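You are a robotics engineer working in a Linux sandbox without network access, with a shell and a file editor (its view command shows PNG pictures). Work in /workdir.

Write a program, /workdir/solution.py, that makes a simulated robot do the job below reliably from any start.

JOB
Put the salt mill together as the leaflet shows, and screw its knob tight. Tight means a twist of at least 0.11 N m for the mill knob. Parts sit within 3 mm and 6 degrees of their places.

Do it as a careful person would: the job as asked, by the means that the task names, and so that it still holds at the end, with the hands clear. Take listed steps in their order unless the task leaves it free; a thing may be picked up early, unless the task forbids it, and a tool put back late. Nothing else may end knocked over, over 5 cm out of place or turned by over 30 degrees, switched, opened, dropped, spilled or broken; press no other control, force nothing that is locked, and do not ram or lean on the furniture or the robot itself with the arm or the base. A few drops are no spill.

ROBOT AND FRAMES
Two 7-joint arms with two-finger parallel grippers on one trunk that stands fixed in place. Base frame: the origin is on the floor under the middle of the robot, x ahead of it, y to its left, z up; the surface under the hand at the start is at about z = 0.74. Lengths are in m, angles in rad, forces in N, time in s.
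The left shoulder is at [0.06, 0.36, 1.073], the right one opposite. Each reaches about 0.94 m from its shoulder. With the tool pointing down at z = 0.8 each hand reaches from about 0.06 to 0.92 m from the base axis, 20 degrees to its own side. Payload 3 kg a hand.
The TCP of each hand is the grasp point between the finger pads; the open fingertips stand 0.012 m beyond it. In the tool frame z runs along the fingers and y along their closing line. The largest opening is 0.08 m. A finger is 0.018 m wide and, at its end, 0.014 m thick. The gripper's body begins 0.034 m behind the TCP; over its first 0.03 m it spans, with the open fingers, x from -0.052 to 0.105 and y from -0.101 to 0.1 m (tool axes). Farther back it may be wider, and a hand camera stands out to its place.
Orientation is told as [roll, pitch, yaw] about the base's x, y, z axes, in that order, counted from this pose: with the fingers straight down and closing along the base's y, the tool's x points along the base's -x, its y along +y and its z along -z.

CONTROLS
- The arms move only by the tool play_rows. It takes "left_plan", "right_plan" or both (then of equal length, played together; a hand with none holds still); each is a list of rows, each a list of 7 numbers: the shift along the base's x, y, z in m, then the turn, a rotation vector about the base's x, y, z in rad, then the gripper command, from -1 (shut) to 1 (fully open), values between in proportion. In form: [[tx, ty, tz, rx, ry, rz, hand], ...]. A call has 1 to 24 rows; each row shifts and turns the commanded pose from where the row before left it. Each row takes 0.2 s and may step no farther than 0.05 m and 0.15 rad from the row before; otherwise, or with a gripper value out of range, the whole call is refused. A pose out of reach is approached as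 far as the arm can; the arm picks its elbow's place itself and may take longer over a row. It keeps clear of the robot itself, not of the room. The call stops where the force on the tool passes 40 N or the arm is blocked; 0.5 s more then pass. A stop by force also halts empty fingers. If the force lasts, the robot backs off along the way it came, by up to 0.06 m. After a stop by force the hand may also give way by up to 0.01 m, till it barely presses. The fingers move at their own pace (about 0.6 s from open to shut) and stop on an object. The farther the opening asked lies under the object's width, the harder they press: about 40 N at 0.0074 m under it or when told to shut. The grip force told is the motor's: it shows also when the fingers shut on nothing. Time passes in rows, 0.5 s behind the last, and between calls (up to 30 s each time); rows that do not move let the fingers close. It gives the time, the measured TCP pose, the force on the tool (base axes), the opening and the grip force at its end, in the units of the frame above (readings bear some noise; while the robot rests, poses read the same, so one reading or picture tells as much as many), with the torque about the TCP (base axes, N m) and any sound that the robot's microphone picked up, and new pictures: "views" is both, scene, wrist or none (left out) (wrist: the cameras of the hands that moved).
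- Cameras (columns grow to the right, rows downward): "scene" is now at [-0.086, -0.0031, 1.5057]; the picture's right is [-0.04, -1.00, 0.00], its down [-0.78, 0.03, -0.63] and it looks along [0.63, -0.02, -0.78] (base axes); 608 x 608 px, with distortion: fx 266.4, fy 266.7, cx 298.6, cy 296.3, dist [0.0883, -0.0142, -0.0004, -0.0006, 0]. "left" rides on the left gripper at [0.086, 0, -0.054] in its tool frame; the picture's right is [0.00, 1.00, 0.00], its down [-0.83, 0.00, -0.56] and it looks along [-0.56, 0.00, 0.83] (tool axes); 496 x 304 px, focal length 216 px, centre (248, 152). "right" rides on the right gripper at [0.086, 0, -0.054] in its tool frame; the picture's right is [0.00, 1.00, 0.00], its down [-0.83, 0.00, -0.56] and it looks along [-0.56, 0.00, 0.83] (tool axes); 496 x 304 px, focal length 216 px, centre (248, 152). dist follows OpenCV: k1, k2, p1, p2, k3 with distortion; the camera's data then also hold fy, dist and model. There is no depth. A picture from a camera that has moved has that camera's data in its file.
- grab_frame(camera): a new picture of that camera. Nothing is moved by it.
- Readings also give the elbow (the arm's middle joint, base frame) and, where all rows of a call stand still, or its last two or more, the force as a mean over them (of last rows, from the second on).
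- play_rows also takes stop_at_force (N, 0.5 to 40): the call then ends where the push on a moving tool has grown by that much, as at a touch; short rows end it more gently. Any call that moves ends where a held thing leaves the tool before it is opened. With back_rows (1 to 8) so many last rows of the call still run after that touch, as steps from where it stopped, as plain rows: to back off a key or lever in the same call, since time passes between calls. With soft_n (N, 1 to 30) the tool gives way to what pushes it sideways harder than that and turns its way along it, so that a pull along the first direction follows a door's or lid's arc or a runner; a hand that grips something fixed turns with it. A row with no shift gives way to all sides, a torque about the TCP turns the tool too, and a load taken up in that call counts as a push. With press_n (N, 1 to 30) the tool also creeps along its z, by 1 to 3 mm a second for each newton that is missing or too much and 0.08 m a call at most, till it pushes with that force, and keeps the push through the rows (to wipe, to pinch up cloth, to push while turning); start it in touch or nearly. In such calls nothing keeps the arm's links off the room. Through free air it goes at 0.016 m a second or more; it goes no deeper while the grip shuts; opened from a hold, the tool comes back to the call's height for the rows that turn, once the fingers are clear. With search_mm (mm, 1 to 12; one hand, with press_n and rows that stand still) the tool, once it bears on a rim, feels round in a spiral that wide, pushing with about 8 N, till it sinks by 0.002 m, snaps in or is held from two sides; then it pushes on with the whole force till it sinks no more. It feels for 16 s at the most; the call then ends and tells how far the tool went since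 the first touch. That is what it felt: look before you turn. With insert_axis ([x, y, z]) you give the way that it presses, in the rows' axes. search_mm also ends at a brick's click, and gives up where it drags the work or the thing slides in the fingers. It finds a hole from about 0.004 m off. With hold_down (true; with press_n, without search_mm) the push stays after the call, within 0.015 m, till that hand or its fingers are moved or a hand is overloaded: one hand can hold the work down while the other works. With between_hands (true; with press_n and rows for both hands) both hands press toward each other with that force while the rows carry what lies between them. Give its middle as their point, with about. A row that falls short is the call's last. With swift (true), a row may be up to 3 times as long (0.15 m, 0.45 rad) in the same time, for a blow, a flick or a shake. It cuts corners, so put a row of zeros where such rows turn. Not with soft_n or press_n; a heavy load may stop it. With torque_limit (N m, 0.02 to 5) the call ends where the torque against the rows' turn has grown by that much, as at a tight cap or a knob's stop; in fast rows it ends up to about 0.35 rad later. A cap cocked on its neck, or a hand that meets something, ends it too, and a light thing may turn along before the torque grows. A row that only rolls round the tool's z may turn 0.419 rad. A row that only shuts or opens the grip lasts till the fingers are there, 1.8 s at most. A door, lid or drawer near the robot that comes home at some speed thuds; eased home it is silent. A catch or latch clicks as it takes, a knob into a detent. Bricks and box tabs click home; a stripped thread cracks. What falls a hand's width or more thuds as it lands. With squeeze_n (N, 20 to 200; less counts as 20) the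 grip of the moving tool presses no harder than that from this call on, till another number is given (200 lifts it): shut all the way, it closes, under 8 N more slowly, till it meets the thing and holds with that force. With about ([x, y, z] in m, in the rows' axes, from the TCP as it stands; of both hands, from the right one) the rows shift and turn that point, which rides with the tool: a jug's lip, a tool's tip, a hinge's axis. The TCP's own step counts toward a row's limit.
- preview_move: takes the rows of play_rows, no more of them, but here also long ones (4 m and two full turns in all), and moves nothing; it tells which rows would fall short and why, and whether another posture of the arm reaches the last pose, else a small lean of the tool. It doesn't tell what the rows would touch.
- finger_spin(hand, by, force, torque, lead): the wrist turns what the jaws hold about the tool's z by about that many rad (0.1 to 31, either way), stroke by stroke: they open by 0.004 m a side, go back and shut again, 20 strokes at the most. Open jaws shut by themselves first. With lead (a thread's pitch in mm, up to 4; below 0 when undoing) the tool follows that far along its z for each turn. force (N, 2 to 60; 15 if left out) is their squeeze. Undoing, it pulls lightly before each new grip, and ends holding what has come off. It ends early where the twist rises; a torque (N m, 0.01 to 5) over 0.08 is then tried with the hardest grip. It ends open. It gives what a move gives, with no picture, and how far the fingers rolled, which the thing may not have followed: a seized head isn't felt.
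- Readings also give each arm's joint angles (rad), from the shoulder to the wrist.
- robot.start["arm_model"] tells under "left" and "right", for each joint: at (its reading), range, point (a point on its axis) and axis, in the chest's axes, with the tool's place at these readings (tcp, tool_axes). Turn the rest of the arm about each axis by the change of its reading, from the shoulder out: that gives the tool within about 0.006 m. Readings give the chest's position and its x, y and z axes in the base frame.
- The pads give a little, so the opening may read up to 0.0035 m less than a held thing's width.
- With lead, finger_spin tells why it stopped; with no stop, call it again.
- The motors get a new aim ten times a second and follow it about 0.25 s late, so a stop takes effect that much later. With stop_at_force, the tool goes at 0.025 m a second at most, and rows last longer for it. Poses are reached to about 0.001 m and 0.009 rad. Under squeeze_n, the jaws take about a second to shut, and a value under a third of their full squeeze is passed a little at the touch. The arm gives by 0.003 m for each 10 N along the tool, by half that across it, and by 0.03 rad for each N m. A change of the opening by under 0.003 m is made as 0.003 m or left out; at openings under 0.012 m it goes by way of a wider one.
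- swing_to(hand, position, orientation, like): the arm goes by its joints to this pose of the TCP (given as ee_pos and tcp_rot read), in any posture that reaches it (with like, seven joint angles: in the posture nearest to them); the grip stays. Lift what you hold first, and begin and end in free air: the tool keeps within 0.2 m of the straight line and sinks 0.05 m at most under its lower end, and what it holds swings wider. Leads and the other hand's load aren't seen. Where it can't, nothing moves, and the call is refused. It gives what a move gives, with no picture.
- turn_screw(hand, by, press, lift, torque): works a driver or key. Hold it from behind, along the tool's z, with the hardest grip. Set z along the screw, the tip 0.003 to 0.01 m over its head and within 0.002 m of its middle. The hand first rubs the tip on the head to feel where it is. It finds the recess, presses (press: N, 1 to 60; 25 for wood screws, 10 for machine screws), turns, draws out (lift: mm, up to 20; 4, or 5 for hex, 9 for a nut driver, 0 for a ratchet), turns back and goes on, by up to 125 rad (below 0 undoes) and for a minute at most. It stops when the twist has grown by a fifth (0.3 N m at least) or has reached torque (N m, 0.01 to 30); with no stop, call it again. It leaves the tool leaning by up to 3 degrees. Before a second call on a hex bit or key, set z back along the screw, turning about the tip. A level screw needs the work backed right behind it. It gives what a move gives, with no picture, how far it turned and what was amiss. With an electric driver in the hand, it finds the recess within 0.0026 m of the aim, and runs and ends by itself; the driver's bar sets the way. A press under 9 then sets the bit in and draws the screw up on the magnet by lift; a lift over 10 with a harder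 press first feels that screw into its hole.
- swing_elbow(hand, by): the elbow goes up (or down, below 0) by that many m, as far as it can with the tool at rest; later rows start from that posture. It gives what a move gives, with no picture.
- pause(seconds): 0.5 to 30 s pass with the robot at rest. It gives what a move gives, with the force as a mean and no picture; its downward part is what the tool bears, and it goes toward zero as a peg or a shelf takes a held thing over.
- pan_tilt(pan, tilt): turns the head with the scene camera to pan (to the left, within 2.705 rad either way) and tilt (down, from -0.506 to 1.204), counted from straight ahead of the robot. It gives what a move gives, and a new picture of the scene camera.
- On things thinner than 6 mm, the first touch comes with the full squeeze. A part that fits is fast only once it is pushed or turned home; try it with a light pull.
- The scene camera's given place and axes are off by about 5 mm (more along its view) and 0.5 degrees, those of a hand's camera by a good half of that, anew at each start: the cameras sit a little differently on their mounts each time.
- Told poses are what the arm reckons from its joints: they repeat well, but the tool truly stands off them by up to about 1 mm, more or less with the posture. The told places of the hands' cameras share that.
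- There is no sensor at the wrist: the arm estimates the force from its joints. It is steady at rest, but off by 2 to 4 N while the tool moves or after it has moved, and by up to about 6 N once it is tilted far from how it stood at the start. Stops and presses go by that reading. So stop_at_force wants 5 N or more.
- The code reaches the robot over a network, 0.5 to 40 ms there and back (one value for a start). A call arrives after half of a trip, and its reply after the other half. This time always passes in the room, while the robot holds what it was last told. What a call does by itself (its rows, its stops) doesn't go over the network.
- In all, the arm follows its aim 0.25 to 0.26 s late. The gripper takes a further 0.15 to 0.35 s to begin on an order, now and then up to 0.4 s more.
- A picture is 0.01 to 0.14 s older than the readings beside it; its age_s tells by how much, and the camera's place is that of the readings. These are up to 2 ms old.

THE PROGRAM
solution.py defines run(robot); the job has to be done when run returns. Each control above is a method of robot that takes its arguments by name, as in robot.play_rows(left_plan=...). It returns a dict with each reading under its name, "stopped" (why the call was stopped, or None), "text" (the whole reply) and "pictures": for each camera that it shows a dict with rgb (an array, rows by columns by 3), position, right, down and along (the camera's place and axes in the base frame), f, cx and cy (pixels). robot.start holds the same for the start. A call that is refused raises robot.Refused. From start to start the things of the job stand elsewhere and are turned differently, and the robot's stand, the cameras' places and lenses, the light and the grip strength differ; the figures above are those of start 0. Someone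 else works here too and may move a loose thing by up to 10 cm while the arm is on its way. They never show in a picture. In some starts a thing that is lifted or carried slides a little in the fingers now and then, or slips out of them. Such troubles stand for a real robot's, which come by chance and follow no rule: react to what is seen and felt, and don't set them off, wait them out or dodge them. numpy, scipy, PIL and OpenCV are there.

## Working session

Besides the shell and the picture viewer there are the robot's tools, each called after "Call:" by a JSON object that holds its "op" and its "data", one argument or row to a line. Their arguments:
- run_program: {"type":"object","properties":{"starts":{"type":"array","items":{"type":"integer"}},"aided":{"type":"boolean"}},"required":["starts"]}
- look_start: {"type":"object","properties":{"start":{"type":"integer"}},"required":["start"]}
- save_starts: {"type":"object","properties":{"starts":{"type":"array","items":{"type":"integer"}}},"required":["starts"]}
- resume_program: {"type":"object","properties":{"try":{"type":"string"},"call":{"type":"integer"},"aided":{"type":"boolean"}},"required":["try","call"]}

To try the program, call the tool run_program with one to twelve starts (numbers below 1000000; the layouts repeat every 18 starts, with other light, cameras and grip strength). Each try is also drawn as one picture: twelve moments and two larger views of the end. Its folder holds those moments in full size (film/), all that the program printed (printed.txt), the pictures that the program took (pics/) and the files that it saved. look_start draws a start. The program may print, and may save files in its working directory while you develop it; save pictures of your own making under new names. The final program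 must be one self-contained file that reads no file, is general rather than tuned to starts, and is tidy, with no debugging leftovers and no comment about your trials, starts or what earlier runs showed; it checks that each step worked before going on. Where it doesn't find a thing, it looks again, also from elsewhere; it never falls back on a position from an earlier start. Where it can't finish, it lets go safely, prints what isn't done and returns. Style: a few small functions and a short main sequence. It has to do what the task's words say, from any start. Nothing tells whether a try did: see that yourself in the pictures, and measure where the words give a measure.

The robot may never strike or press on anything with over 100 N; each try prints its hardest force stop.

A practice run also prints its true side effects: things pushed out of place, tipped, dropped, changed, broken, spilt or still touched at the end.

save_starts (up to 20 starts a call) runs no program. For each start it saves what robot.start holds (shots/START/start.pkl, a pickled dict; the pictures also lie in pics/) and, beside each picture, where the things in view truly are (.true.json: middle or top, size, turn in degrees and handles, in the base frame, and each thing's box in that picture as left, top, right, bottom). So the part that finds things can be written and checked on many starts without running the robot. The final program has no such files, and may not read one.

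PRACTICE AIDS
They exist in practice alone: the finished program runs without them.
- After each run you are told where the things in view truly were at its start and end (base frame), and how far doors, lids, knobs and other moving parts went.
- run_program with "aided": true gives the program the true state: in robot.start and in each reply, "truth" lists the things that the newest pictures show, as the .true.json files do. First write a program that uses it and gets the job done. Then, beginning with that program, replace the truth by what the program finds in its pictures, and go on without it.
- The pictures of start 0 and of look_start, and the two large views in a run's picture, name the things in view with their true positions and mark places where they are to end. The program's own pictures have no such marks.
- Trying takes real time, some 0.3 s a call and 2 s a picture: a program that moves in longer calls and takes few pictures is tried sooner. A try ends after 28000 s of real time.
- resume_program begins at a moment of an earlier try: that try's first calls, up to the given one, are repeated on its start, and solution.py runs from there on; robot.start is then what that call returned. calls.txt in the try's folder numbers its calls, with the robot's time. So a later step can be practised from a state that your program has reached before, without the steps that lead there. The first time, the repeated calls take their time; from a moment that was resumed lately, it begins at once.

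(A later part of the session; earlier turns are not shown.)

```bash
cd /workdir && wc -l src/*.py && cat build.sh dbg.sh
```

```text
   42 src/a_head.py
  210 src/b_arm.py
  215 src/c_plan.py
  132 src/d1_view.py
  238 src/d2_find.py
  478 src/e_job.py
   62 src/z_dev.py
 1377 total
#!/bin/sh
# ./build.sh dev -> with logging ; ./build.sh -> final
cd /workdir
cat src/[a-y]*.py > solution.py
if [ "$1" = dev ]; then cat src/z_dev.py >> solution.py; else sed -i '/\.dbg/d' solution.py; fi
python -c "import solution"
#!/bin/sh
# ./dbg.sh body.py -> solution.py = dev build + body (defines _run)
cd /workdir; ./build.sh dev; cat $1 >> solution.py; python -c "import solution"
```

```bash
cd /workdir && cat src/a_head.py src/b_arm.py
```

```text
"""Assemble the salt mill on its shaft, in the leaflet's order, and screw its knob tight."""
import itertools
import math
from collections import namedtuple
from functools import partial

import cv2
import numpy as np
from scipy.interpolate import interp1d
from scipy.optimize import least_squares
from scipy.spatial.distance import cdist
from scipy.spatial.transform import Rotation

TABLE = 0.74
TIP = TABLE + 0.163            # top of the shaft
UP = np.array([0.0, 0.0, 1.0])
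LEAN = math.radians(45)        # leaning so, the hand passes the shaft and its camera looks down on it
LOWEST = 0.813                 # leaning so, the camera stays just over the shaft's tip
CLEAR = 0.985                  # height at which the hand and its load pass over the mill

# Outer radius, height, width between the jaws, height of the TCP over the underside when held,
# and height of the underside over the table when put on. Listed in the leaflet's order.
Part = namedtuple("Part", "radius height width grasp seat")
PARTS = {
    "foot": Part(0.0370, 0.014, 0.006, 0.139, 0.0),
    "cone": Part(0.0130, 0.019, 0.026, 0.017, 0.014),
    "ring": Part(0.0200, 0.020, 0.040, 0.017, 0.014),
    "spring": Part(0.0063, 0.019, 0.013, 0.017, 0.033),
    "housing": Part(0.0285, 0.050, 0.057, 0.046, 0.014),
    "barrel": Part(0.0240, 0.060, 0.048, 0.050, 0.057),
    "plate": Part(0.0265, 0.015, 0.053, 0.017, 0.111),
    "head": Part(0.0290, 0.026, 0.058, 0.017, 0.126),
    "knob": Part(0.0130, 0.018, 0.026, 0.017, 0.158),
}
FINGERTIP = 0.012              # the fingers reach so far beyond the TCP
THREAD = 0.006                 # screwing takes the knob so much farther down


class Trouble(Exception):
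    """A step can't be finished."""


# ---------------------------------------------------------------- arms

# Place of the TCP, heading of the tool's x (not wrapped; pi at the start) and lean, camera side up.
Pose = namedtuple("Pose", "p heading lean")
# A part's width between the jaws, and the hand's lean and height at which the part is set on the table.
Hold = namedtuple("Hold", "width lean z")
UPRIGHT = np.diag([-1.0, 1.0, -1.0])       # the tool's axes where roll, pitch and yaw read zero


def flat(angle):
    return np.array([math.cos(angle), math.sin(angle), 0.0])


def bearing(way):
    return math.atan2(way[1], way[0])


def wrap(angle):
    return (angle + math.pi) % (2 * math.pi) - math.pi


def at(xy, z):
    return np.array([xy[0], xy[1], z])


def level(pose, z):
    return pose._replace(p=at(pose.p, z))


def shifted(pose, ahead, left=0.0):
    return pose._replace(p=pose.p + ahead * flat(pose.heading) + left * flat(pose.heading + math.pi / 2))


def tool_axes(pose):
    x = math.cos(pose.lean) * flat(pose.heading) + math.sin(pose.lean) * UP
    z = math.sin(pose.lean) * flat(pose.heading) - math.cos(pose.lean) * UP
    return np.column_stack([x, np.cross(z, x), z])


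def along(poses, step, turn):
    """The straight way through some poses, cut into pieces of at most step and turn."""
    way = poses[:1]
    for a, b in zip(poses, poses[1:]):
        angle = math.hypot(b.heading - a.heading, b.lean - a.lean)
        n = math.ceil(max(np.linalg.norm(b.p - a.p) / step, angle / turn, 0.5))
        way += [Pose(*(u + (v - u) * k / n for u, v in zip(a, b))) for k in range(1, n + 1)]
    return way


class Chain:
    """The kinematics of one arm."""

    def __init__(self, model, chest):
        self.zero = np.array(model["at"])
        self.low, self.high = np.array(model["range"]).T
        self.axes = np.array(model["axis"])
        self.axes /= np.linalg.norm(self.axes, axis=1)[:, None]
        self.points = np.array(model["point"]) + chest
        self.tcp = np.array(model["tcp"]) + chest
        self.tool = Rotation.from_matrix(np.array(model["tool_axes"]).T).as_matrix()

    def forward(self, q):
        """The TCP, the tool's axes, and a point and the axis of each joint."""
        turns = Rotation.from_rotvec(self.axes * (q - self.zero)[:, None]).as_matrix()
        rot, shift, points, axes = np.eye(3), np.zeros(3), np.empty((7, 3)), np.empty((7, 3))
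        for i in range(7):
            points[i], axes[i] = rot @ self.points[i] + shift, rot @ self.axes[i]
            rot = rot @ turns[i]
            shift = points[i] - rot @ self.points[i]
        return rot @ self.tcp + shift, rot @ self.tool, points, axes

    def inverse(self, pose, q):
        """Joint angles near q that reach the pose well within their ranges, or None."""
        goal = tool_axes(pose)
        for _ in range(30):
            tcp, tool, points, axes = self.forward(q)
            error = np.r_[pose.p - tcp, 0.3 * Rotation.from_matrix(goal @ tool.T).as_rotvec()]
            jac = np.vstack([np.cross(axes, tcp - points).T, 0.3 * axes.T])
            inv = jac.T @ np.linalg.inv(jac @ jac.T + 1e-4 * np.eye(6))
            ease = -0.3 * ((2 * q - self.low - self.high) / (self.high - self.low)) ** 7
            ease[2] -= 0.2 * q[2]
            step = inv @ error + ease - inv @ (jac @ ease)
            q = np.clip(q + step * min(1.0, 0.3 / np.abs(step).max()), self.low, self.high)
            if np.linalg.norm(error) < 1e-3:
                return q if self.margin(q) > 0.05 else None
        return None

    def margin(self, q):
        """How far the nearest joint is from its end; a stretched elbow or wrist counts as one."""
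        return min(np.minimum(q - self.low, self.high - q).min(), q[3] - 0.45, q[5] - 0.05)


class Arm:
    """One arm with its gripper and camera."""

    def __init__(self, robot, side):
        self.robot, self.side = robot, side
        self.chain = Chain(robot.start["arm_model"][side], np.array(robot.start["chest position"]))
        self.shoulder = self.chain.points[0]
        self.sign = math.copysign(1, self.shoulder[1])
        self.home = Pose(np.array([0.33, 0.62 * self.sign, 1.1]), math.pi + 0.7 * self.sign, 0.0)
        self.reply = robot.start
        self.heading, self.grip = math.pi, 1.0
        self.load = None       # name of the part in the jaws
        self.hold = None       # how it is held
        self.mounts = []       # measures of how far the camera sits off its told place

    def read(self, name):
        return np.array(self.reply[f"{self.side}_{name}"])

    @property
    def axes(self):
        return Rotation.from_euler("xyz", self.read("tcp_rot")).as_matrix() @ UPRIGHT

    @property
    def pose(self):
        x, y, z = self.axes.T
        heading = self.heading + wrap(math.atan2(y[0], -y[1]) - self.heading)
        return Pose(self.read("ee_pos"), heading, math.atan2(x[2], -z[2]))

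    @property
    def joints(self):
        return self.read("joint angles")

    @property
    def width(self):
        return float(self.read("width"))

    def facing(self, xy):
        """The heading at which a hand at a place faces its shoulder."""
        return bearing(xy[:2] - self.shoulder[:2]) + math.pi

    def drawn_in(self, pose):
        """The pose at a reach where the hand can turn every way."""
        return pose._replace(p=at(self.shoulder - 0.55 * flat(self.facing(pose.p)), pose.p[2]))

    def play(self, rows, **options):
        self.reply = self.robot.play_rows(**{f"{self.side}_plan": rows}, **options)
        if "left the tool" in (self.reply["stopped"] or ""):
            self.load = None
        return self.reply["stopped"]

    def move(self, *goals, step=0.04, turn=0.12, **options):
        """Go straight from pose to pose. Returns whether the hand got there."""
        poses = along([self.pose, *goals], step, turn)
        axes = [self.axes] + [tool_axes(pose) for pose in poses[1:]]
        rows = [[*(b.p - a.p).tolist(), *Rotation.from_matrix(v @ u.T).as_rotvec().tolist(), self.grip]
                for a, b, u, v in zip(poses, poses[1:], axes, axes[1:])]
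        for first in range(0, len(rows), 24):
            stopped = self.play(rows[first:first + 24], **options)
            self.heading = poses[min(first + 12, len(rows))].heading
            self.heading = self.pose.heading
            if stopped:
                return False
        return self.is_at(goals[-1], 0.01)

    def is_at(self, goal, tolerance):
        turned = Rotation.from_matrix(self.axes @ tool_axes(goal).T).magnitude()
        return np.linalg.norm(self.pose.p - goal.p) < tolerance and turned < 15 * tolerance

    def settle(self, goal):
        """Go to a nearby pose and trim away what is left of the error."""
        for _ in range(4):
            if self.is_at(goal, 0.0004) or not self.move(goal, step=0.015, turn=0.06):
                break
        return self.is_at(goal, 0.002)

    def lower(self, goal):
        """Go slowly, and stop at a touch. Returns whether the hand got there untouched."""
        return self.move(goal, step=0.005, stop_at_force=6)

    def rise(self):
        if self.pose.p[2] < CLEAR - 0.002:
            self.move(level(self.pose, CLEAR), step=0.03)

    def swing(self, goal, joints):
        """Go to a pose by the joints."""
        angles = Rotation.from_matrix(tool_axes(goal) @ UPRIGHT).as_euler("xyz")
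        self.reply = self.robot.swing_to(hand=self.side, position=goal.p.tolist(), orientation=angles.tolist(),
                                         like=joints.tolist())
        self.heading = goal.heading

    def spin(self, **options):
        """Turn what is between the jaws stroke by stroke. Returns why that ended early."""
        wrist = self.joints[6]
        self.reply = self.robot.finger_spin(hand=self.side, **options)
        self.heading += self.sign * (self.joints[6] - wrist)
        return self.reply["stopped"] or ""

    def jaws(self, width, **options):
        self.grip = min(1.0, max(-1.0, width / 0.04 - 1))
        self.play([[0.0] * 6 + [self.grip]], **options)

    def wait(self, seconds=0.5):
        self.reply = self.robot.pause(seconds=seconds)

    def holds(self):
        return self.load is not None and 0.8 * self.hold.width - 0.002 < self.width < self.hold.width + 0.002

    def look(self):
        """A new picture. With the jaws wide open it also serves to measure the camera's place."""
        self.wait()
        view = View(self.robot.grab_frame(camera=self.side)["pictures"][self.side])
        if self.width > 0.0798:
            error, share = mount_error(view, self.pose.p, self.axes)
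            self.mounts += [error] * int(share > 0.8)
        if not self.mounts:
            raise Trouble(f"the {self.side} camera doesn't make out its fingers")
        view.position += np.median(self.mounts, axis=0) @ view.axes
        return view
```

```bash
cd /workdir && cat src/e_job.py
```

```text
# ---------------------------------------------------------------- looking

# Where the hands look down from: x, y and heading towards the arm's own side. The second round takes in the borders.
SURVEY = [(0.6, 0.27, 1), (0.6, 0.0, 1)], [(0.66, 0.14, 1), (0.7, 0.52, -1), (0.48, 0.52, -1)]
MIDDLE = -0.09                 # y of the table's middle


def find_parts(bench, views):
    """Note where the parts are in some views, and which of them have moved. Returns those that aren't found."""
    profiles, before = bench.profiles(), dict(bench.places)
    table = grid((bench.front + 0.02, 1.05, 0.0025), (MIDDLE - 0.7, MIDDLE + 0.7, 0.0025))
    sightings = upright_sightings(views, profiles, dict.fromkeys(profiles, table))
    bench.places = {name: xy for name, xy, score in choose(sightings, before).values()
                    if score > CLEARLY or name == "foot"}
    for name in profiles.keys() - {"foot", *bench.places}:
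        sightings += stray_sightings(views, name, table[::3], bench.bodies())
    found = {name: xy for name, xy, _ in choose(sightings, before).values()}
    bench.places = before | found
    bench.unsure |= {name for name in before if math.dist(before[name], bench.places[name]) > 0.008}
    return [name for name in profiles if name not in found]


def survey(bench):
    """Find the table's edge, the leaflet, the mill and every loose part.
    A part that was let go over the shaft but isn't yet seen to sit is sought on the table too."""
    views, released = [], [name for name in bench.built if name == bench.current]
    bench.unsure.add(bench.current)
    for spots in SURVEY:
        for arm, (x, y, side) in itertools.product(bench.arms, spots):
            heading = math.pi + side * arm.sign * math.pi / 2
            call_up(bench, arm, Pose(np.array([x, MIDDLE + y * arm.sign, 1.1]), heading, 0.6))
            arm.jaws(0.08)
            views.append(arm.look())
        bench.card, bench.front = find_card(views), find_front(views)
        bench.built = [name for name in bench.built if name not in released]
        missing = ["leaflet", *released] if bench.card is None else find_parts(bench, views)
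        for name in set(released) & set(missing):
            bench.mount(name)
        if not missing:
            break
    if lost := [name for name in missing if name not in released]:
        raise Trouble(f"the {lost[0]} isn't seen on the table")


def sight(bench, arm, name):
    """Find a part anew, and note where those near it are now. Returns how far it is from where it was believed."""
    view, believed = arm.look(), bench.places[name]
    profiles = {other: profile for other, profile in bench.profiles().items() if other != arm.load}
    places = {other: around(bench.places[other], 0.12, 0.002) for other in profiles}
    found = choose(upright_sightings([view], profiles, places), bench.places)
    exact = refine(view, profiles[name], found[name].xy) if name in found else None
    clear = {other: sighting.xy for other, sighting in found.items() if sighting.score > CLEARLY}
    if exact is None and name not in clear:
        raise Trouble(f"the {name} isn't where it was")
    bench.places.update(clear | ({} if exact is None else {name: exact}))
    return math.dist(bench.places[name], believed)


# ---------------------------------------------------------------- picking up and putting down

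LEANS = LEAN, 0.4, 0.0


def opening(width):
    return min(0.08, width + 0.026)


def down_to(z):
    return [(0, CLEAR, 0), (0, z, 0)]


def approach(bench, name, leans):
    """Bring a hand close over a loose part that is seen to stand still. Returns the stance to grasp it."""
    part, gape = PARTS[name], opening(PARTS[name].width)
    low, hover = TABLE + part.grasp, TABLE + max(part.height, part.grasp + 0.02) + 0.025
    for _ in range(4):
        arm, pose = bench.take(bench.stance(bench.arms, bench.places[name], lean, down_to(low), gape, [name])
                               for lean in leans)
        call_up(bench, arm, pose)
        arm.jaws(gape)
        for z in (CLEAR, hover, hover):
            arm.move(pose._replace(p=at(bench.places[name], z)))
            moved = sight(bench, arm, name)
            grasp = pose._replace(p=at(bench.places[name], low))
            way = bench.follow(arm, [level(grasp, z), grasp], arm.joints, gape, [name])
            if moved > 0.015 or way.gap < 0.002:
                break
            if z == hover and moved < 0.004 and arm.settle(level(grasp, hover)):
                return Stance(arm, grasp)
    raise Trouble(f"the {name} can't be got at")


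def lift(stance, name, hold):
    """Go down to a part, grasp it and lift it."""
    arm, grasp = stance
    if not (arm.lower(grasp) and arm.settle(grasp)):
        raise Trouble(f"the fingers meet something on the way down to the {name}")
    arm.jaws(0, squeeze_n=25)
    arm.wait()
    arm.load, arm.hold = name, hold
    if arm.holds():
        arm.rise()
    if not arm.holds():
        raise Trouble(f"the {name} isn't in the jaws")


def pick(bench, name, leans):
    """Lift a part that stands upright. Returns the arm that holds it."""
    stance = approach(bench, name, leans)
    lift(stance, name, Hold(PARTS[name].width, stance.pose.lean, stance.pose.p[2]))
    return stance.arm


def let_go(arm):
    arm.jaws(arm.width + 0.016)
    arm.load = None
    arm.rise()


def put_aside(bench, arm, headings=any_side):
    """Set the held part down on a free place in front of the robot."""
    name, (width, lean, low) = arm.load, arm.hold
    _, pose = bench.take(bench.stance([arm], place, lean, down_to(low), opening(width), [name], headings)
                         for place in bench.free_places(arm))
    travel(bench, arm, pose)
    arm.move(level(pose, low + 0.035))
    arm.lower(level(pose, low - 0.0005))
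    if not arm.holds():
        raise Trouble(f"the {name} slipped out")
    let_go(arm)
    bench.places[name] = pose.p[:2]


def fetch(bench, name):
    """Pick a part up at the lean that fitting it takes, by way of a free place if it stands badly for that."""
    arm = pick(bench, name, LEANS)
    if arm.hold.lean != LEAN:
        put_aside(bench, arm)
        arm = pick(bench, name, [LEAN])
    return arm


# ---------------------------------------------------------------- parts that have toppled

FLOOR = TABLE + 0.017          # the TCP stays so high at the leans from BACKWARD to FORWARD
BACKWARD, FORWARD = math.radians(-30), math.radians(50)

Grip = namedtuple("Grip", "point lean headings hold")


def look_aslant(bench, arm):
    """A picture from a little farther off, on whichever side has the most room."""
    here = arm.pose
    poses = [shifted(here, 0, 0.11), shifted(here, 0, -0.11)] + [shifted(here, -0.12)] * (here.lean > 0.7)
    room, pose = max(((min(bench.follow(arm, [here, pose], arm.joints, 0.08, [])), pose) for pose in poses),
                     key=lambda pair: pair[0])
    if room < 0.004 or not arm.move(pose):
        raise Trouble("there is no room to look from the side")
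    view = arm.look()
    arm.move(here)
    return view


def is_upside_down(bench, arm, view, name):
    if name in ("housing", "knob"):
        return shows_underside(view, name, bench.places[name])
    return name not in PLAIN and fits_upside_down([view, look_aslant(bench, arm)], name, bench.places[name])


def examine(bench, name, expected):
    """Look down on a part from close by. Returns the way its top points."""
    part = PARTS[name]
    hover = TABLE + max(part.height, 2 * part.radius) + 0.035
    for _ in range(4):
        xy = bench.places[name]
        arm, pose = bench.take(bench.stance(bench.arms, xy, lean, down_to(hover), 0.08, [name]) for lean in LEANS)
        call_up(bench, arm, pose)
        arm.jaws(0.08)
        arm.move(level(pose, hover))
        view, near = arm.look(), around(xy, 0.04, 0.0013)
        bench.places[name], top = find_lie(view, name, xy, near[bench.room(near, name) > 0.003], expected)
        if math.dist(bench.places[name], xy) < 0.012:
            if abs(top[2]) < 1:
                return top
            return -UP if is_upside_down(bench, arm, view, name) else UP
    raise Trouble(f"the {name} doesn't lie still")


def grips_to_raise(name, xy, top):
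    """Grips for a part that lies on its side: some that stand it up, then some that only move it."""
    part, way, grips = PARTS[name], bearing(top), []
    lying, standing = (max(FLOOR, TABLE + z) for z in (part.radius, part.height / 2 + 0.006))
    for heading in [way] + [way + math.pi] * (name in PLAIN):
        point = at(xy, lying) + 0.006 * flat(heading)
        grips += [Grip(point, BACKWARD, only(heading), Hold(part.width, FORWARD, standing)),
                  Grip(point, FORWARD, only(heading + math.pi), Hold(part.width, BACKWARD, standing))]
    by_flanks = part.width, lying, only(way, way + math.pi)
    by_ends = part.height, max(FLOOR, TABLE + 2 * part.radius - 0.008), only(way + math.pi / 2, way - math.pi / 2)
    return grips + [Grip(at(xy, z), lean, headings, Hold(width, lean, z))
                    for width, z, headings in (by_flanks, by_ends) for lean in LEANS[::-1]]


def grips_to_flip(name, xy):
    """Grips for a part that stands on its top: one that tips it over, then some that only move it."""
    part = PARTS[name]
    point = at(xy, TABLE + part.grasp)
    if part.height < part.radius:          # a disc doesn't stay on its side, so it is tipped on past that
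        tipped = Hold(part.width, math.radians(75), TABLE + 0.043)
    else:
        tipped = Hold(part.width, FORWARD, max(FLOOR, TABLE + part.radius))
    return [Grip(point, BACKWARD, any_side, tipped),
            *(Grip(point, lean, any_side, Hold(part.width, lean, point[2])) for lean in LEANS)]


def carry(bench, name, top, grips):
    """Carry a part to a free place by the first grip that has room, and don't lay it with its top to the mill,
    where no hand could tip it. Returns the way its top then points."""
    stances = [bench.stance(bench.arms, point[:2], lean, down_to(point[2]), opening(hold.width), [name], headings)
               for point, lean, headings, hold in grips]
    arm, pose = bench.take(stances)
    grip = next(grip for grip, stance in zip(grips, stances) if stance)
    call_up(bench, arm, pose)
    arm.jaws(opening(grip.hold.width))
    arm.move(level(pose, grip.point[2] + 0.05))
    lift(Stance(arm, level(pose, grip.point[2])), name, grip.hold)
    held = top @ tool_axes(pose)

    def pointing_off(arm, xy):
        away = flat(bearing(xy - bench.places["foot"]))
        return [heading for heading in any_side(arm, xy)
                if tool_axes(Pose(xy, heading, grip.hold.lean)) @ held @ away > -0.25]

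    put_aside(bench, arm, pointing_off)
    bench.failed += [bench.latest] * (grip.lean == grip.hold.lean)
    return arm.axes @ held


def set_upright(bench, name):
    """Tip a part over, about a quarter turn at a time, till it is seen to stand the right way up."""
    top = UP
    for _ in range(7):
        top = examine(bench, name, top)
        if top[2] == 1:
            return
        xy = bench.places[name]
        top = carry(bench, name, top, grips_to_flip(name, xy) if top[2] == -1 else grips_to_raise(name, xy, top))
    raise Trouble(f"the {name} can't be stood up")


# ---------------------------------------------------------------- the steps of the job

STEEP = math.radians(68)       # leaning so, the hand gets all the way down beside the shaft
LEVEL = math.radians(82)
BACK = 0.125                   # from so far back the hand's camera sees the whole mill


def make_room(bench):
    """Bring the foot to where both hands can work round it."""
    if bench.workroom(bench.places["foot"][None], "foot") < 0.10:
        put_aside(bench, pick(bench, "foot", LEANS[::-1]))


def come_to_mill(bench, arms, lean, way, gape, headings=any_side):
    """Bring a hand to where it sees the mill and has room for a way there. Returns its stance over the shaft."""
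    way, skip = [(-BACK, CLEAR, 0), *way], ["foot"] + [arm.load for arm in bench.arms]
    for _ in range(3):
        arm, pose = bench.take([bench.stance(arms, bench.places["foot"], lean, way, gape, skip, headings)])
        call_up(bench, arm, pose)
        if sight(bench, arm, "foot") < 0.015:
            return Stance(arm, pose._replace(p=at(bench.places["foot"], CLEAR)))
    raise Trouble("the mill doesn't stand still")


def aim(bench, arm, pose):
    """Look at the held part and at the shaft's tip from both sides.
    Returns the pose that sets the part's underside on the middle of the tip."""
    over, tips, offsets = level(pose, TIP + 0.018 + PARTS[arm.load].grasp), [], []
    for shift in ((-0.045, 0.06), (-0.045, -0.06), (-0.07, -0.04), (-0.07, 0.04)):
        if not arm.move(shifted(over, *shift)) or not arm.holds():
            raise Trouble(f"the {arm.load} slipped out or met something")
        view = arm.look()
        tips += [tip for tip in [find_tip(view, bench.places["foot"])] if tip is not None]
        offsets += [offset for offset, share in [find_held(view, arm.load, arm.pose)] if share > 0.25]
        pairs = [pair for pair in itertools.combinations(tips, 2) if math.dist(*pair) < 0.002]
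        if pairs and offsets:
            bench.places["foot"] = np.mean(pairs[0], axis=0)
            return pose._replace(p=at(bench.places["foot"], TIP) - offsets[-1])
    raise Trouble(f"the shaft's tip or the {arm.load} in the jaws isn't made out")


def thread(bench, arm, pose, depth):
    """Lower the held part over the shaft till its underside is depth below the tip, or as far as the hand can go."""
    for nudge in (0.0, 0.0, 0.0012, -0.0012):
        on_tip = shifted(aim(bench, arm, pose), nudge)
        low = max(LOWEST, on_tip.p[2] - depth)
        arm.move(level(on_tip, on_tip.p[2] + 0.018))
        arm.settle(level(on_tip, on_tip.p[2] + 0.006))
        arm.lower(level(on_tip, max(LOWEST, low - 0.002)))
        if arm.pose.p[2] < low + min(0.01, depth / 2) or not arm.holds():
            return
        arm.move(level(on_tip, on_tip.p[2] + 0.018), step=0.02)
    raise Trouble(f"the {arm.load} doesn't go on the shaft")


def eye_height(name):
    return TABLE + PARTS[name].seat + PARTS[name].height + 0.085


def put_on(bench, name):
    """Put one part on the shaft."""
    bench.current = name
    if name in bench.unsure:
        set_upright(bench, name)
    part, arm = PARTS[name], fetch(bench, name)
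    low = max(LOWEST, TABLE + part.seat + part.grasp)
    way = [(-BACK, eye_height(name), 0), (0, TIP + part.grasp, 0), (0, low, 0)]
    thread(bench, arm, come_to_mill(bench, [arm], LEAN, way, opening(part.width)).pose, TIP - TABLE - part.seat)
    let_go(arm)
    bench.mount(name)


def check_seat(bench, name):
    """See that a part has gone down the shaft to its seat."""
    arm, pose = bench.latest
    if math.dist(arm.pose.p[:2], bench.places["foot"]) > 0.03:
        arm, pose = come_to_mill(bench, bench.arms, LEAN, [(-BACK, eye_height(name), 0)], 0.08)
    pose = shifted(pose._replace(p=at(bench.places["foot"], CLEAR)), -BACK)
    arm.move(pose, level(pose, eye_height(name)))
    over = find_seat(arm.look(), name, bench.places["foot"])
    if over is None or abs(over) > 0.008:
        raise Trouble(f"the {name} isn't seen on its seat")


def centre_cone(bench):
    """Feel that the cone is down on the square, turning it till it is, and leave it in the middle of its play."""
    over, on = TABLE + 0.048, TABLE + 0.037
    arm, pose = come_to_mill(bench, bench.arms, STEEP, [(0, CLEAR, 0), (0, on, 0), (0, on, 0.3)], 0.04)

    def beside(z, turn=0.0):
        return shifted(Pose(at(pose.p, z), pose.heading + turn, STEEP), -0.003)

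    arm.jaws(0.04)
    arm.move(beside(CLEAR), beside(over + 0.03))
    for _ in range(8):
        arm.settle(beside(over))
        arm.jaws(0.013, squeeze_n=20)
        if arm.width < 0.015:
            break
        arm.move(beside(over, 0.3), turn=0.05)
        arm.jaws(0.035)
    else:
        raise Trouble("the cone doesn't go down on its square")
    arm.jaws(0.035)
    arm.settle(beside(on))
    arm.jaws(0, squeeze_n=20)
    if not (arm.move(beside(on, 0.3), turn=0.05) and arm.settle(beside(on, 0.13)) and 0.016 < arm.width < 0.028):
        raise Trouble("the cone isn't felt on the shaft")
    let_go(arm)


def steady(bench):
    """Hold the mill by its housing and press it on the table. Returns the arm that does."""
    z = TABLE + 0.06
    arm, pose = come_to_mill(bench, bench.arms, LEVEL, [(-0.09, z, 0), (0, z, 0)], 0.08, own_side)
    grip = shifted(level(pose, z), -0.002)
    arm.jaws(0.08)
    if not (arm.move(shifted(grip, -0.09), shifted(grip, -0.04)) and arm.lower(grip)):
        raise Trouble("the fingers meet something on the way to the housing")
    arm.jaws(0, squeeze_n=40)
    arm.wait()
    if abs(arm.width - PARTS["housing"].width) > 0.004:
        raise Trouble("the housing isn't in the jaws")
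    arm.play([[0.0] * 6 + [arm.grip]] * 10, press_n=15, insert_axis=[0, 0, -1], hold_down=True)
    return arm


def locate_knob(bench, arm, pose):
    """The pose over the middle of the knob, from two looks that agree."""
    near, lines = at(bench.places["foot"], TABLE + PARTS["knob"].seat - THREAD / 2), []
    for turn in (0.8, -0.8, -0.3, 0.3):
        arm.move(Pose(near + 0.05 * UP, pose.heading + turn, 0.0))
        view = arm.look()
        lines += [(view.position, point) for point in [find_knob(view, near)] if point is not None]
        for point, miss in map(crossing, itertools.combinations(lines, 2)):
            if miss < 0.001 and math.dist(point, near) < 0.01:
                return pose._replace(p=at(point, arm.pose.p[2]))
    raise Trouble("the knob isn't seen on the shaft")


def feel_knob(arm, over):
    """Touch the knob's top with shut fingers. Returns how far it has yet to be screwed down."""
    screwed_down = TABLE + PARTS["knob"].seat - THREAD + PARTS["knob"].height + FINGERTIP
    arm.move(over)
    arm.jaws(0)
    arm.settle(level(over, screwed_down + THREAD + 0.004))
    untouched = arm.move(level(over, screwed_down - 0.006), step=0.001, stop_at_force=6)
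    left = arm.pose.p[2] - screwed_down
    arm.move(over)
    arm.jaws(0.05)
    if untouched:
        raise Trouble("the knob isn't felt on the shaft")
    return left


def screw_knob(bench):
    """With the mill held by one hand, spin the knob down with the other, well past the twist asked for."""
    arm = bench.other(steady(bench))
    way = [(0, CLEAR, 0), (0, TIP, -1.0), (0, TIP, 1.0)]
    _, pose = bench.take([bench.stance([arm], bench.places["foot"], 0.0, way, 0.05, ["foot"])])
    travel(bench, arm, pose)
    arm.jaws(0.05)
    over = locate_knob(bench, arm, pose)
    grip = level(over, TABLE + PARTS["knob"].seat - THREAD + feel_knob(arm, over) + 0.016)
    if not (arm.settle(level(grip, grip.p[2] + 0.025)) and arm.lower(grip) and arm.settle(grip)):
        raise Trouble("the fingers meet something on the way down to the knob")
    if not any("twist" in arm.spin(by=31, force=15, torque=0.2, lead=1) for _ in range(8)):
        raise Trouble("the knob doesn't get tight")
    arm.jaws(0, squeeze_n=30)
    arm.move(arm.pose._replace(heading=arm.pose.heading - 0.3), turn=0.05)
    arm.jaws(0.05)
    arm.move(level(arm.pose, over.p[2]))
    if feel_knob(arm, over._replace(heading=arm.pose.heading)) > THREAD / 2:
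        raise Trouble("the knob isn't all the way down")


def fit_part(bench, name):
    """Put a part on, unless it is there already, and make sure of it."""
    if name not in bench.built:
        put_on(bench, name)
    {"cone": centre_cone, "knob": screw_knob}.get(name, partial(check_seat, name=name))(bench)
    bench.current = None


# ---------------------------------------------------------------- the job

def withdraw(bench):
    """Free both hands, the upper one first: let go of the mill, go home, and put down what is carried."""
    for arm in sorted(bench.arms, key=lambda arm: arm.pose.lean):
        if arm.pose.lean > STEEP + 0.1 and arm.pose.p[2] < TIP:
            arm.move(level(arm.pose, arm.pose.p[2] + 0.005))
            arm.jaws(0.08)
            arm.move(shifted(arm.pose, -0.09))
        elif not arm.holds():
            arm.load = None
            arm.jaws(max(arm.width + 0.016, 0.045))
        go_home(bench, arm)
    for arm in bench.arms:
        if arm.load:
            put_aside(bench, arm)


def persist(robot, bench, step):
    """Do a step; after trouble free the hands, look over the table and try it afresh. Returns the last trouble."""
    for attempt in range(6):
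        try:
            if attempt:
                withdraw(bench)
            if attempt and step not in (survey, withdraw):
                survey(bench)
            return step(bench)
        except (Trouble, robot.Refused) as trouble:
            reason = trouble
            bench.failed += [bench.latest] * (bench.latest is not None)
    return reason


def run(robot):
    bench = Bench(robot)
    steps = {"find the parts": survey, "make room round the foot": make_room}
    steps |= {f"fit the {name}": partial(fit_part, name=name) for name in PARTS if name != "foot"}
    for index, step in enumerate(steps.values()):
        if reason := persist(robot, bench, step):
            print(f"Stopped, as {reason}. Not done: {'; '.join(list(steps)[index:])}.")
            break
    if reason := persist(robot, bench, withdraw):
        print(f"The hands aren't clear, as {reason}.")
```

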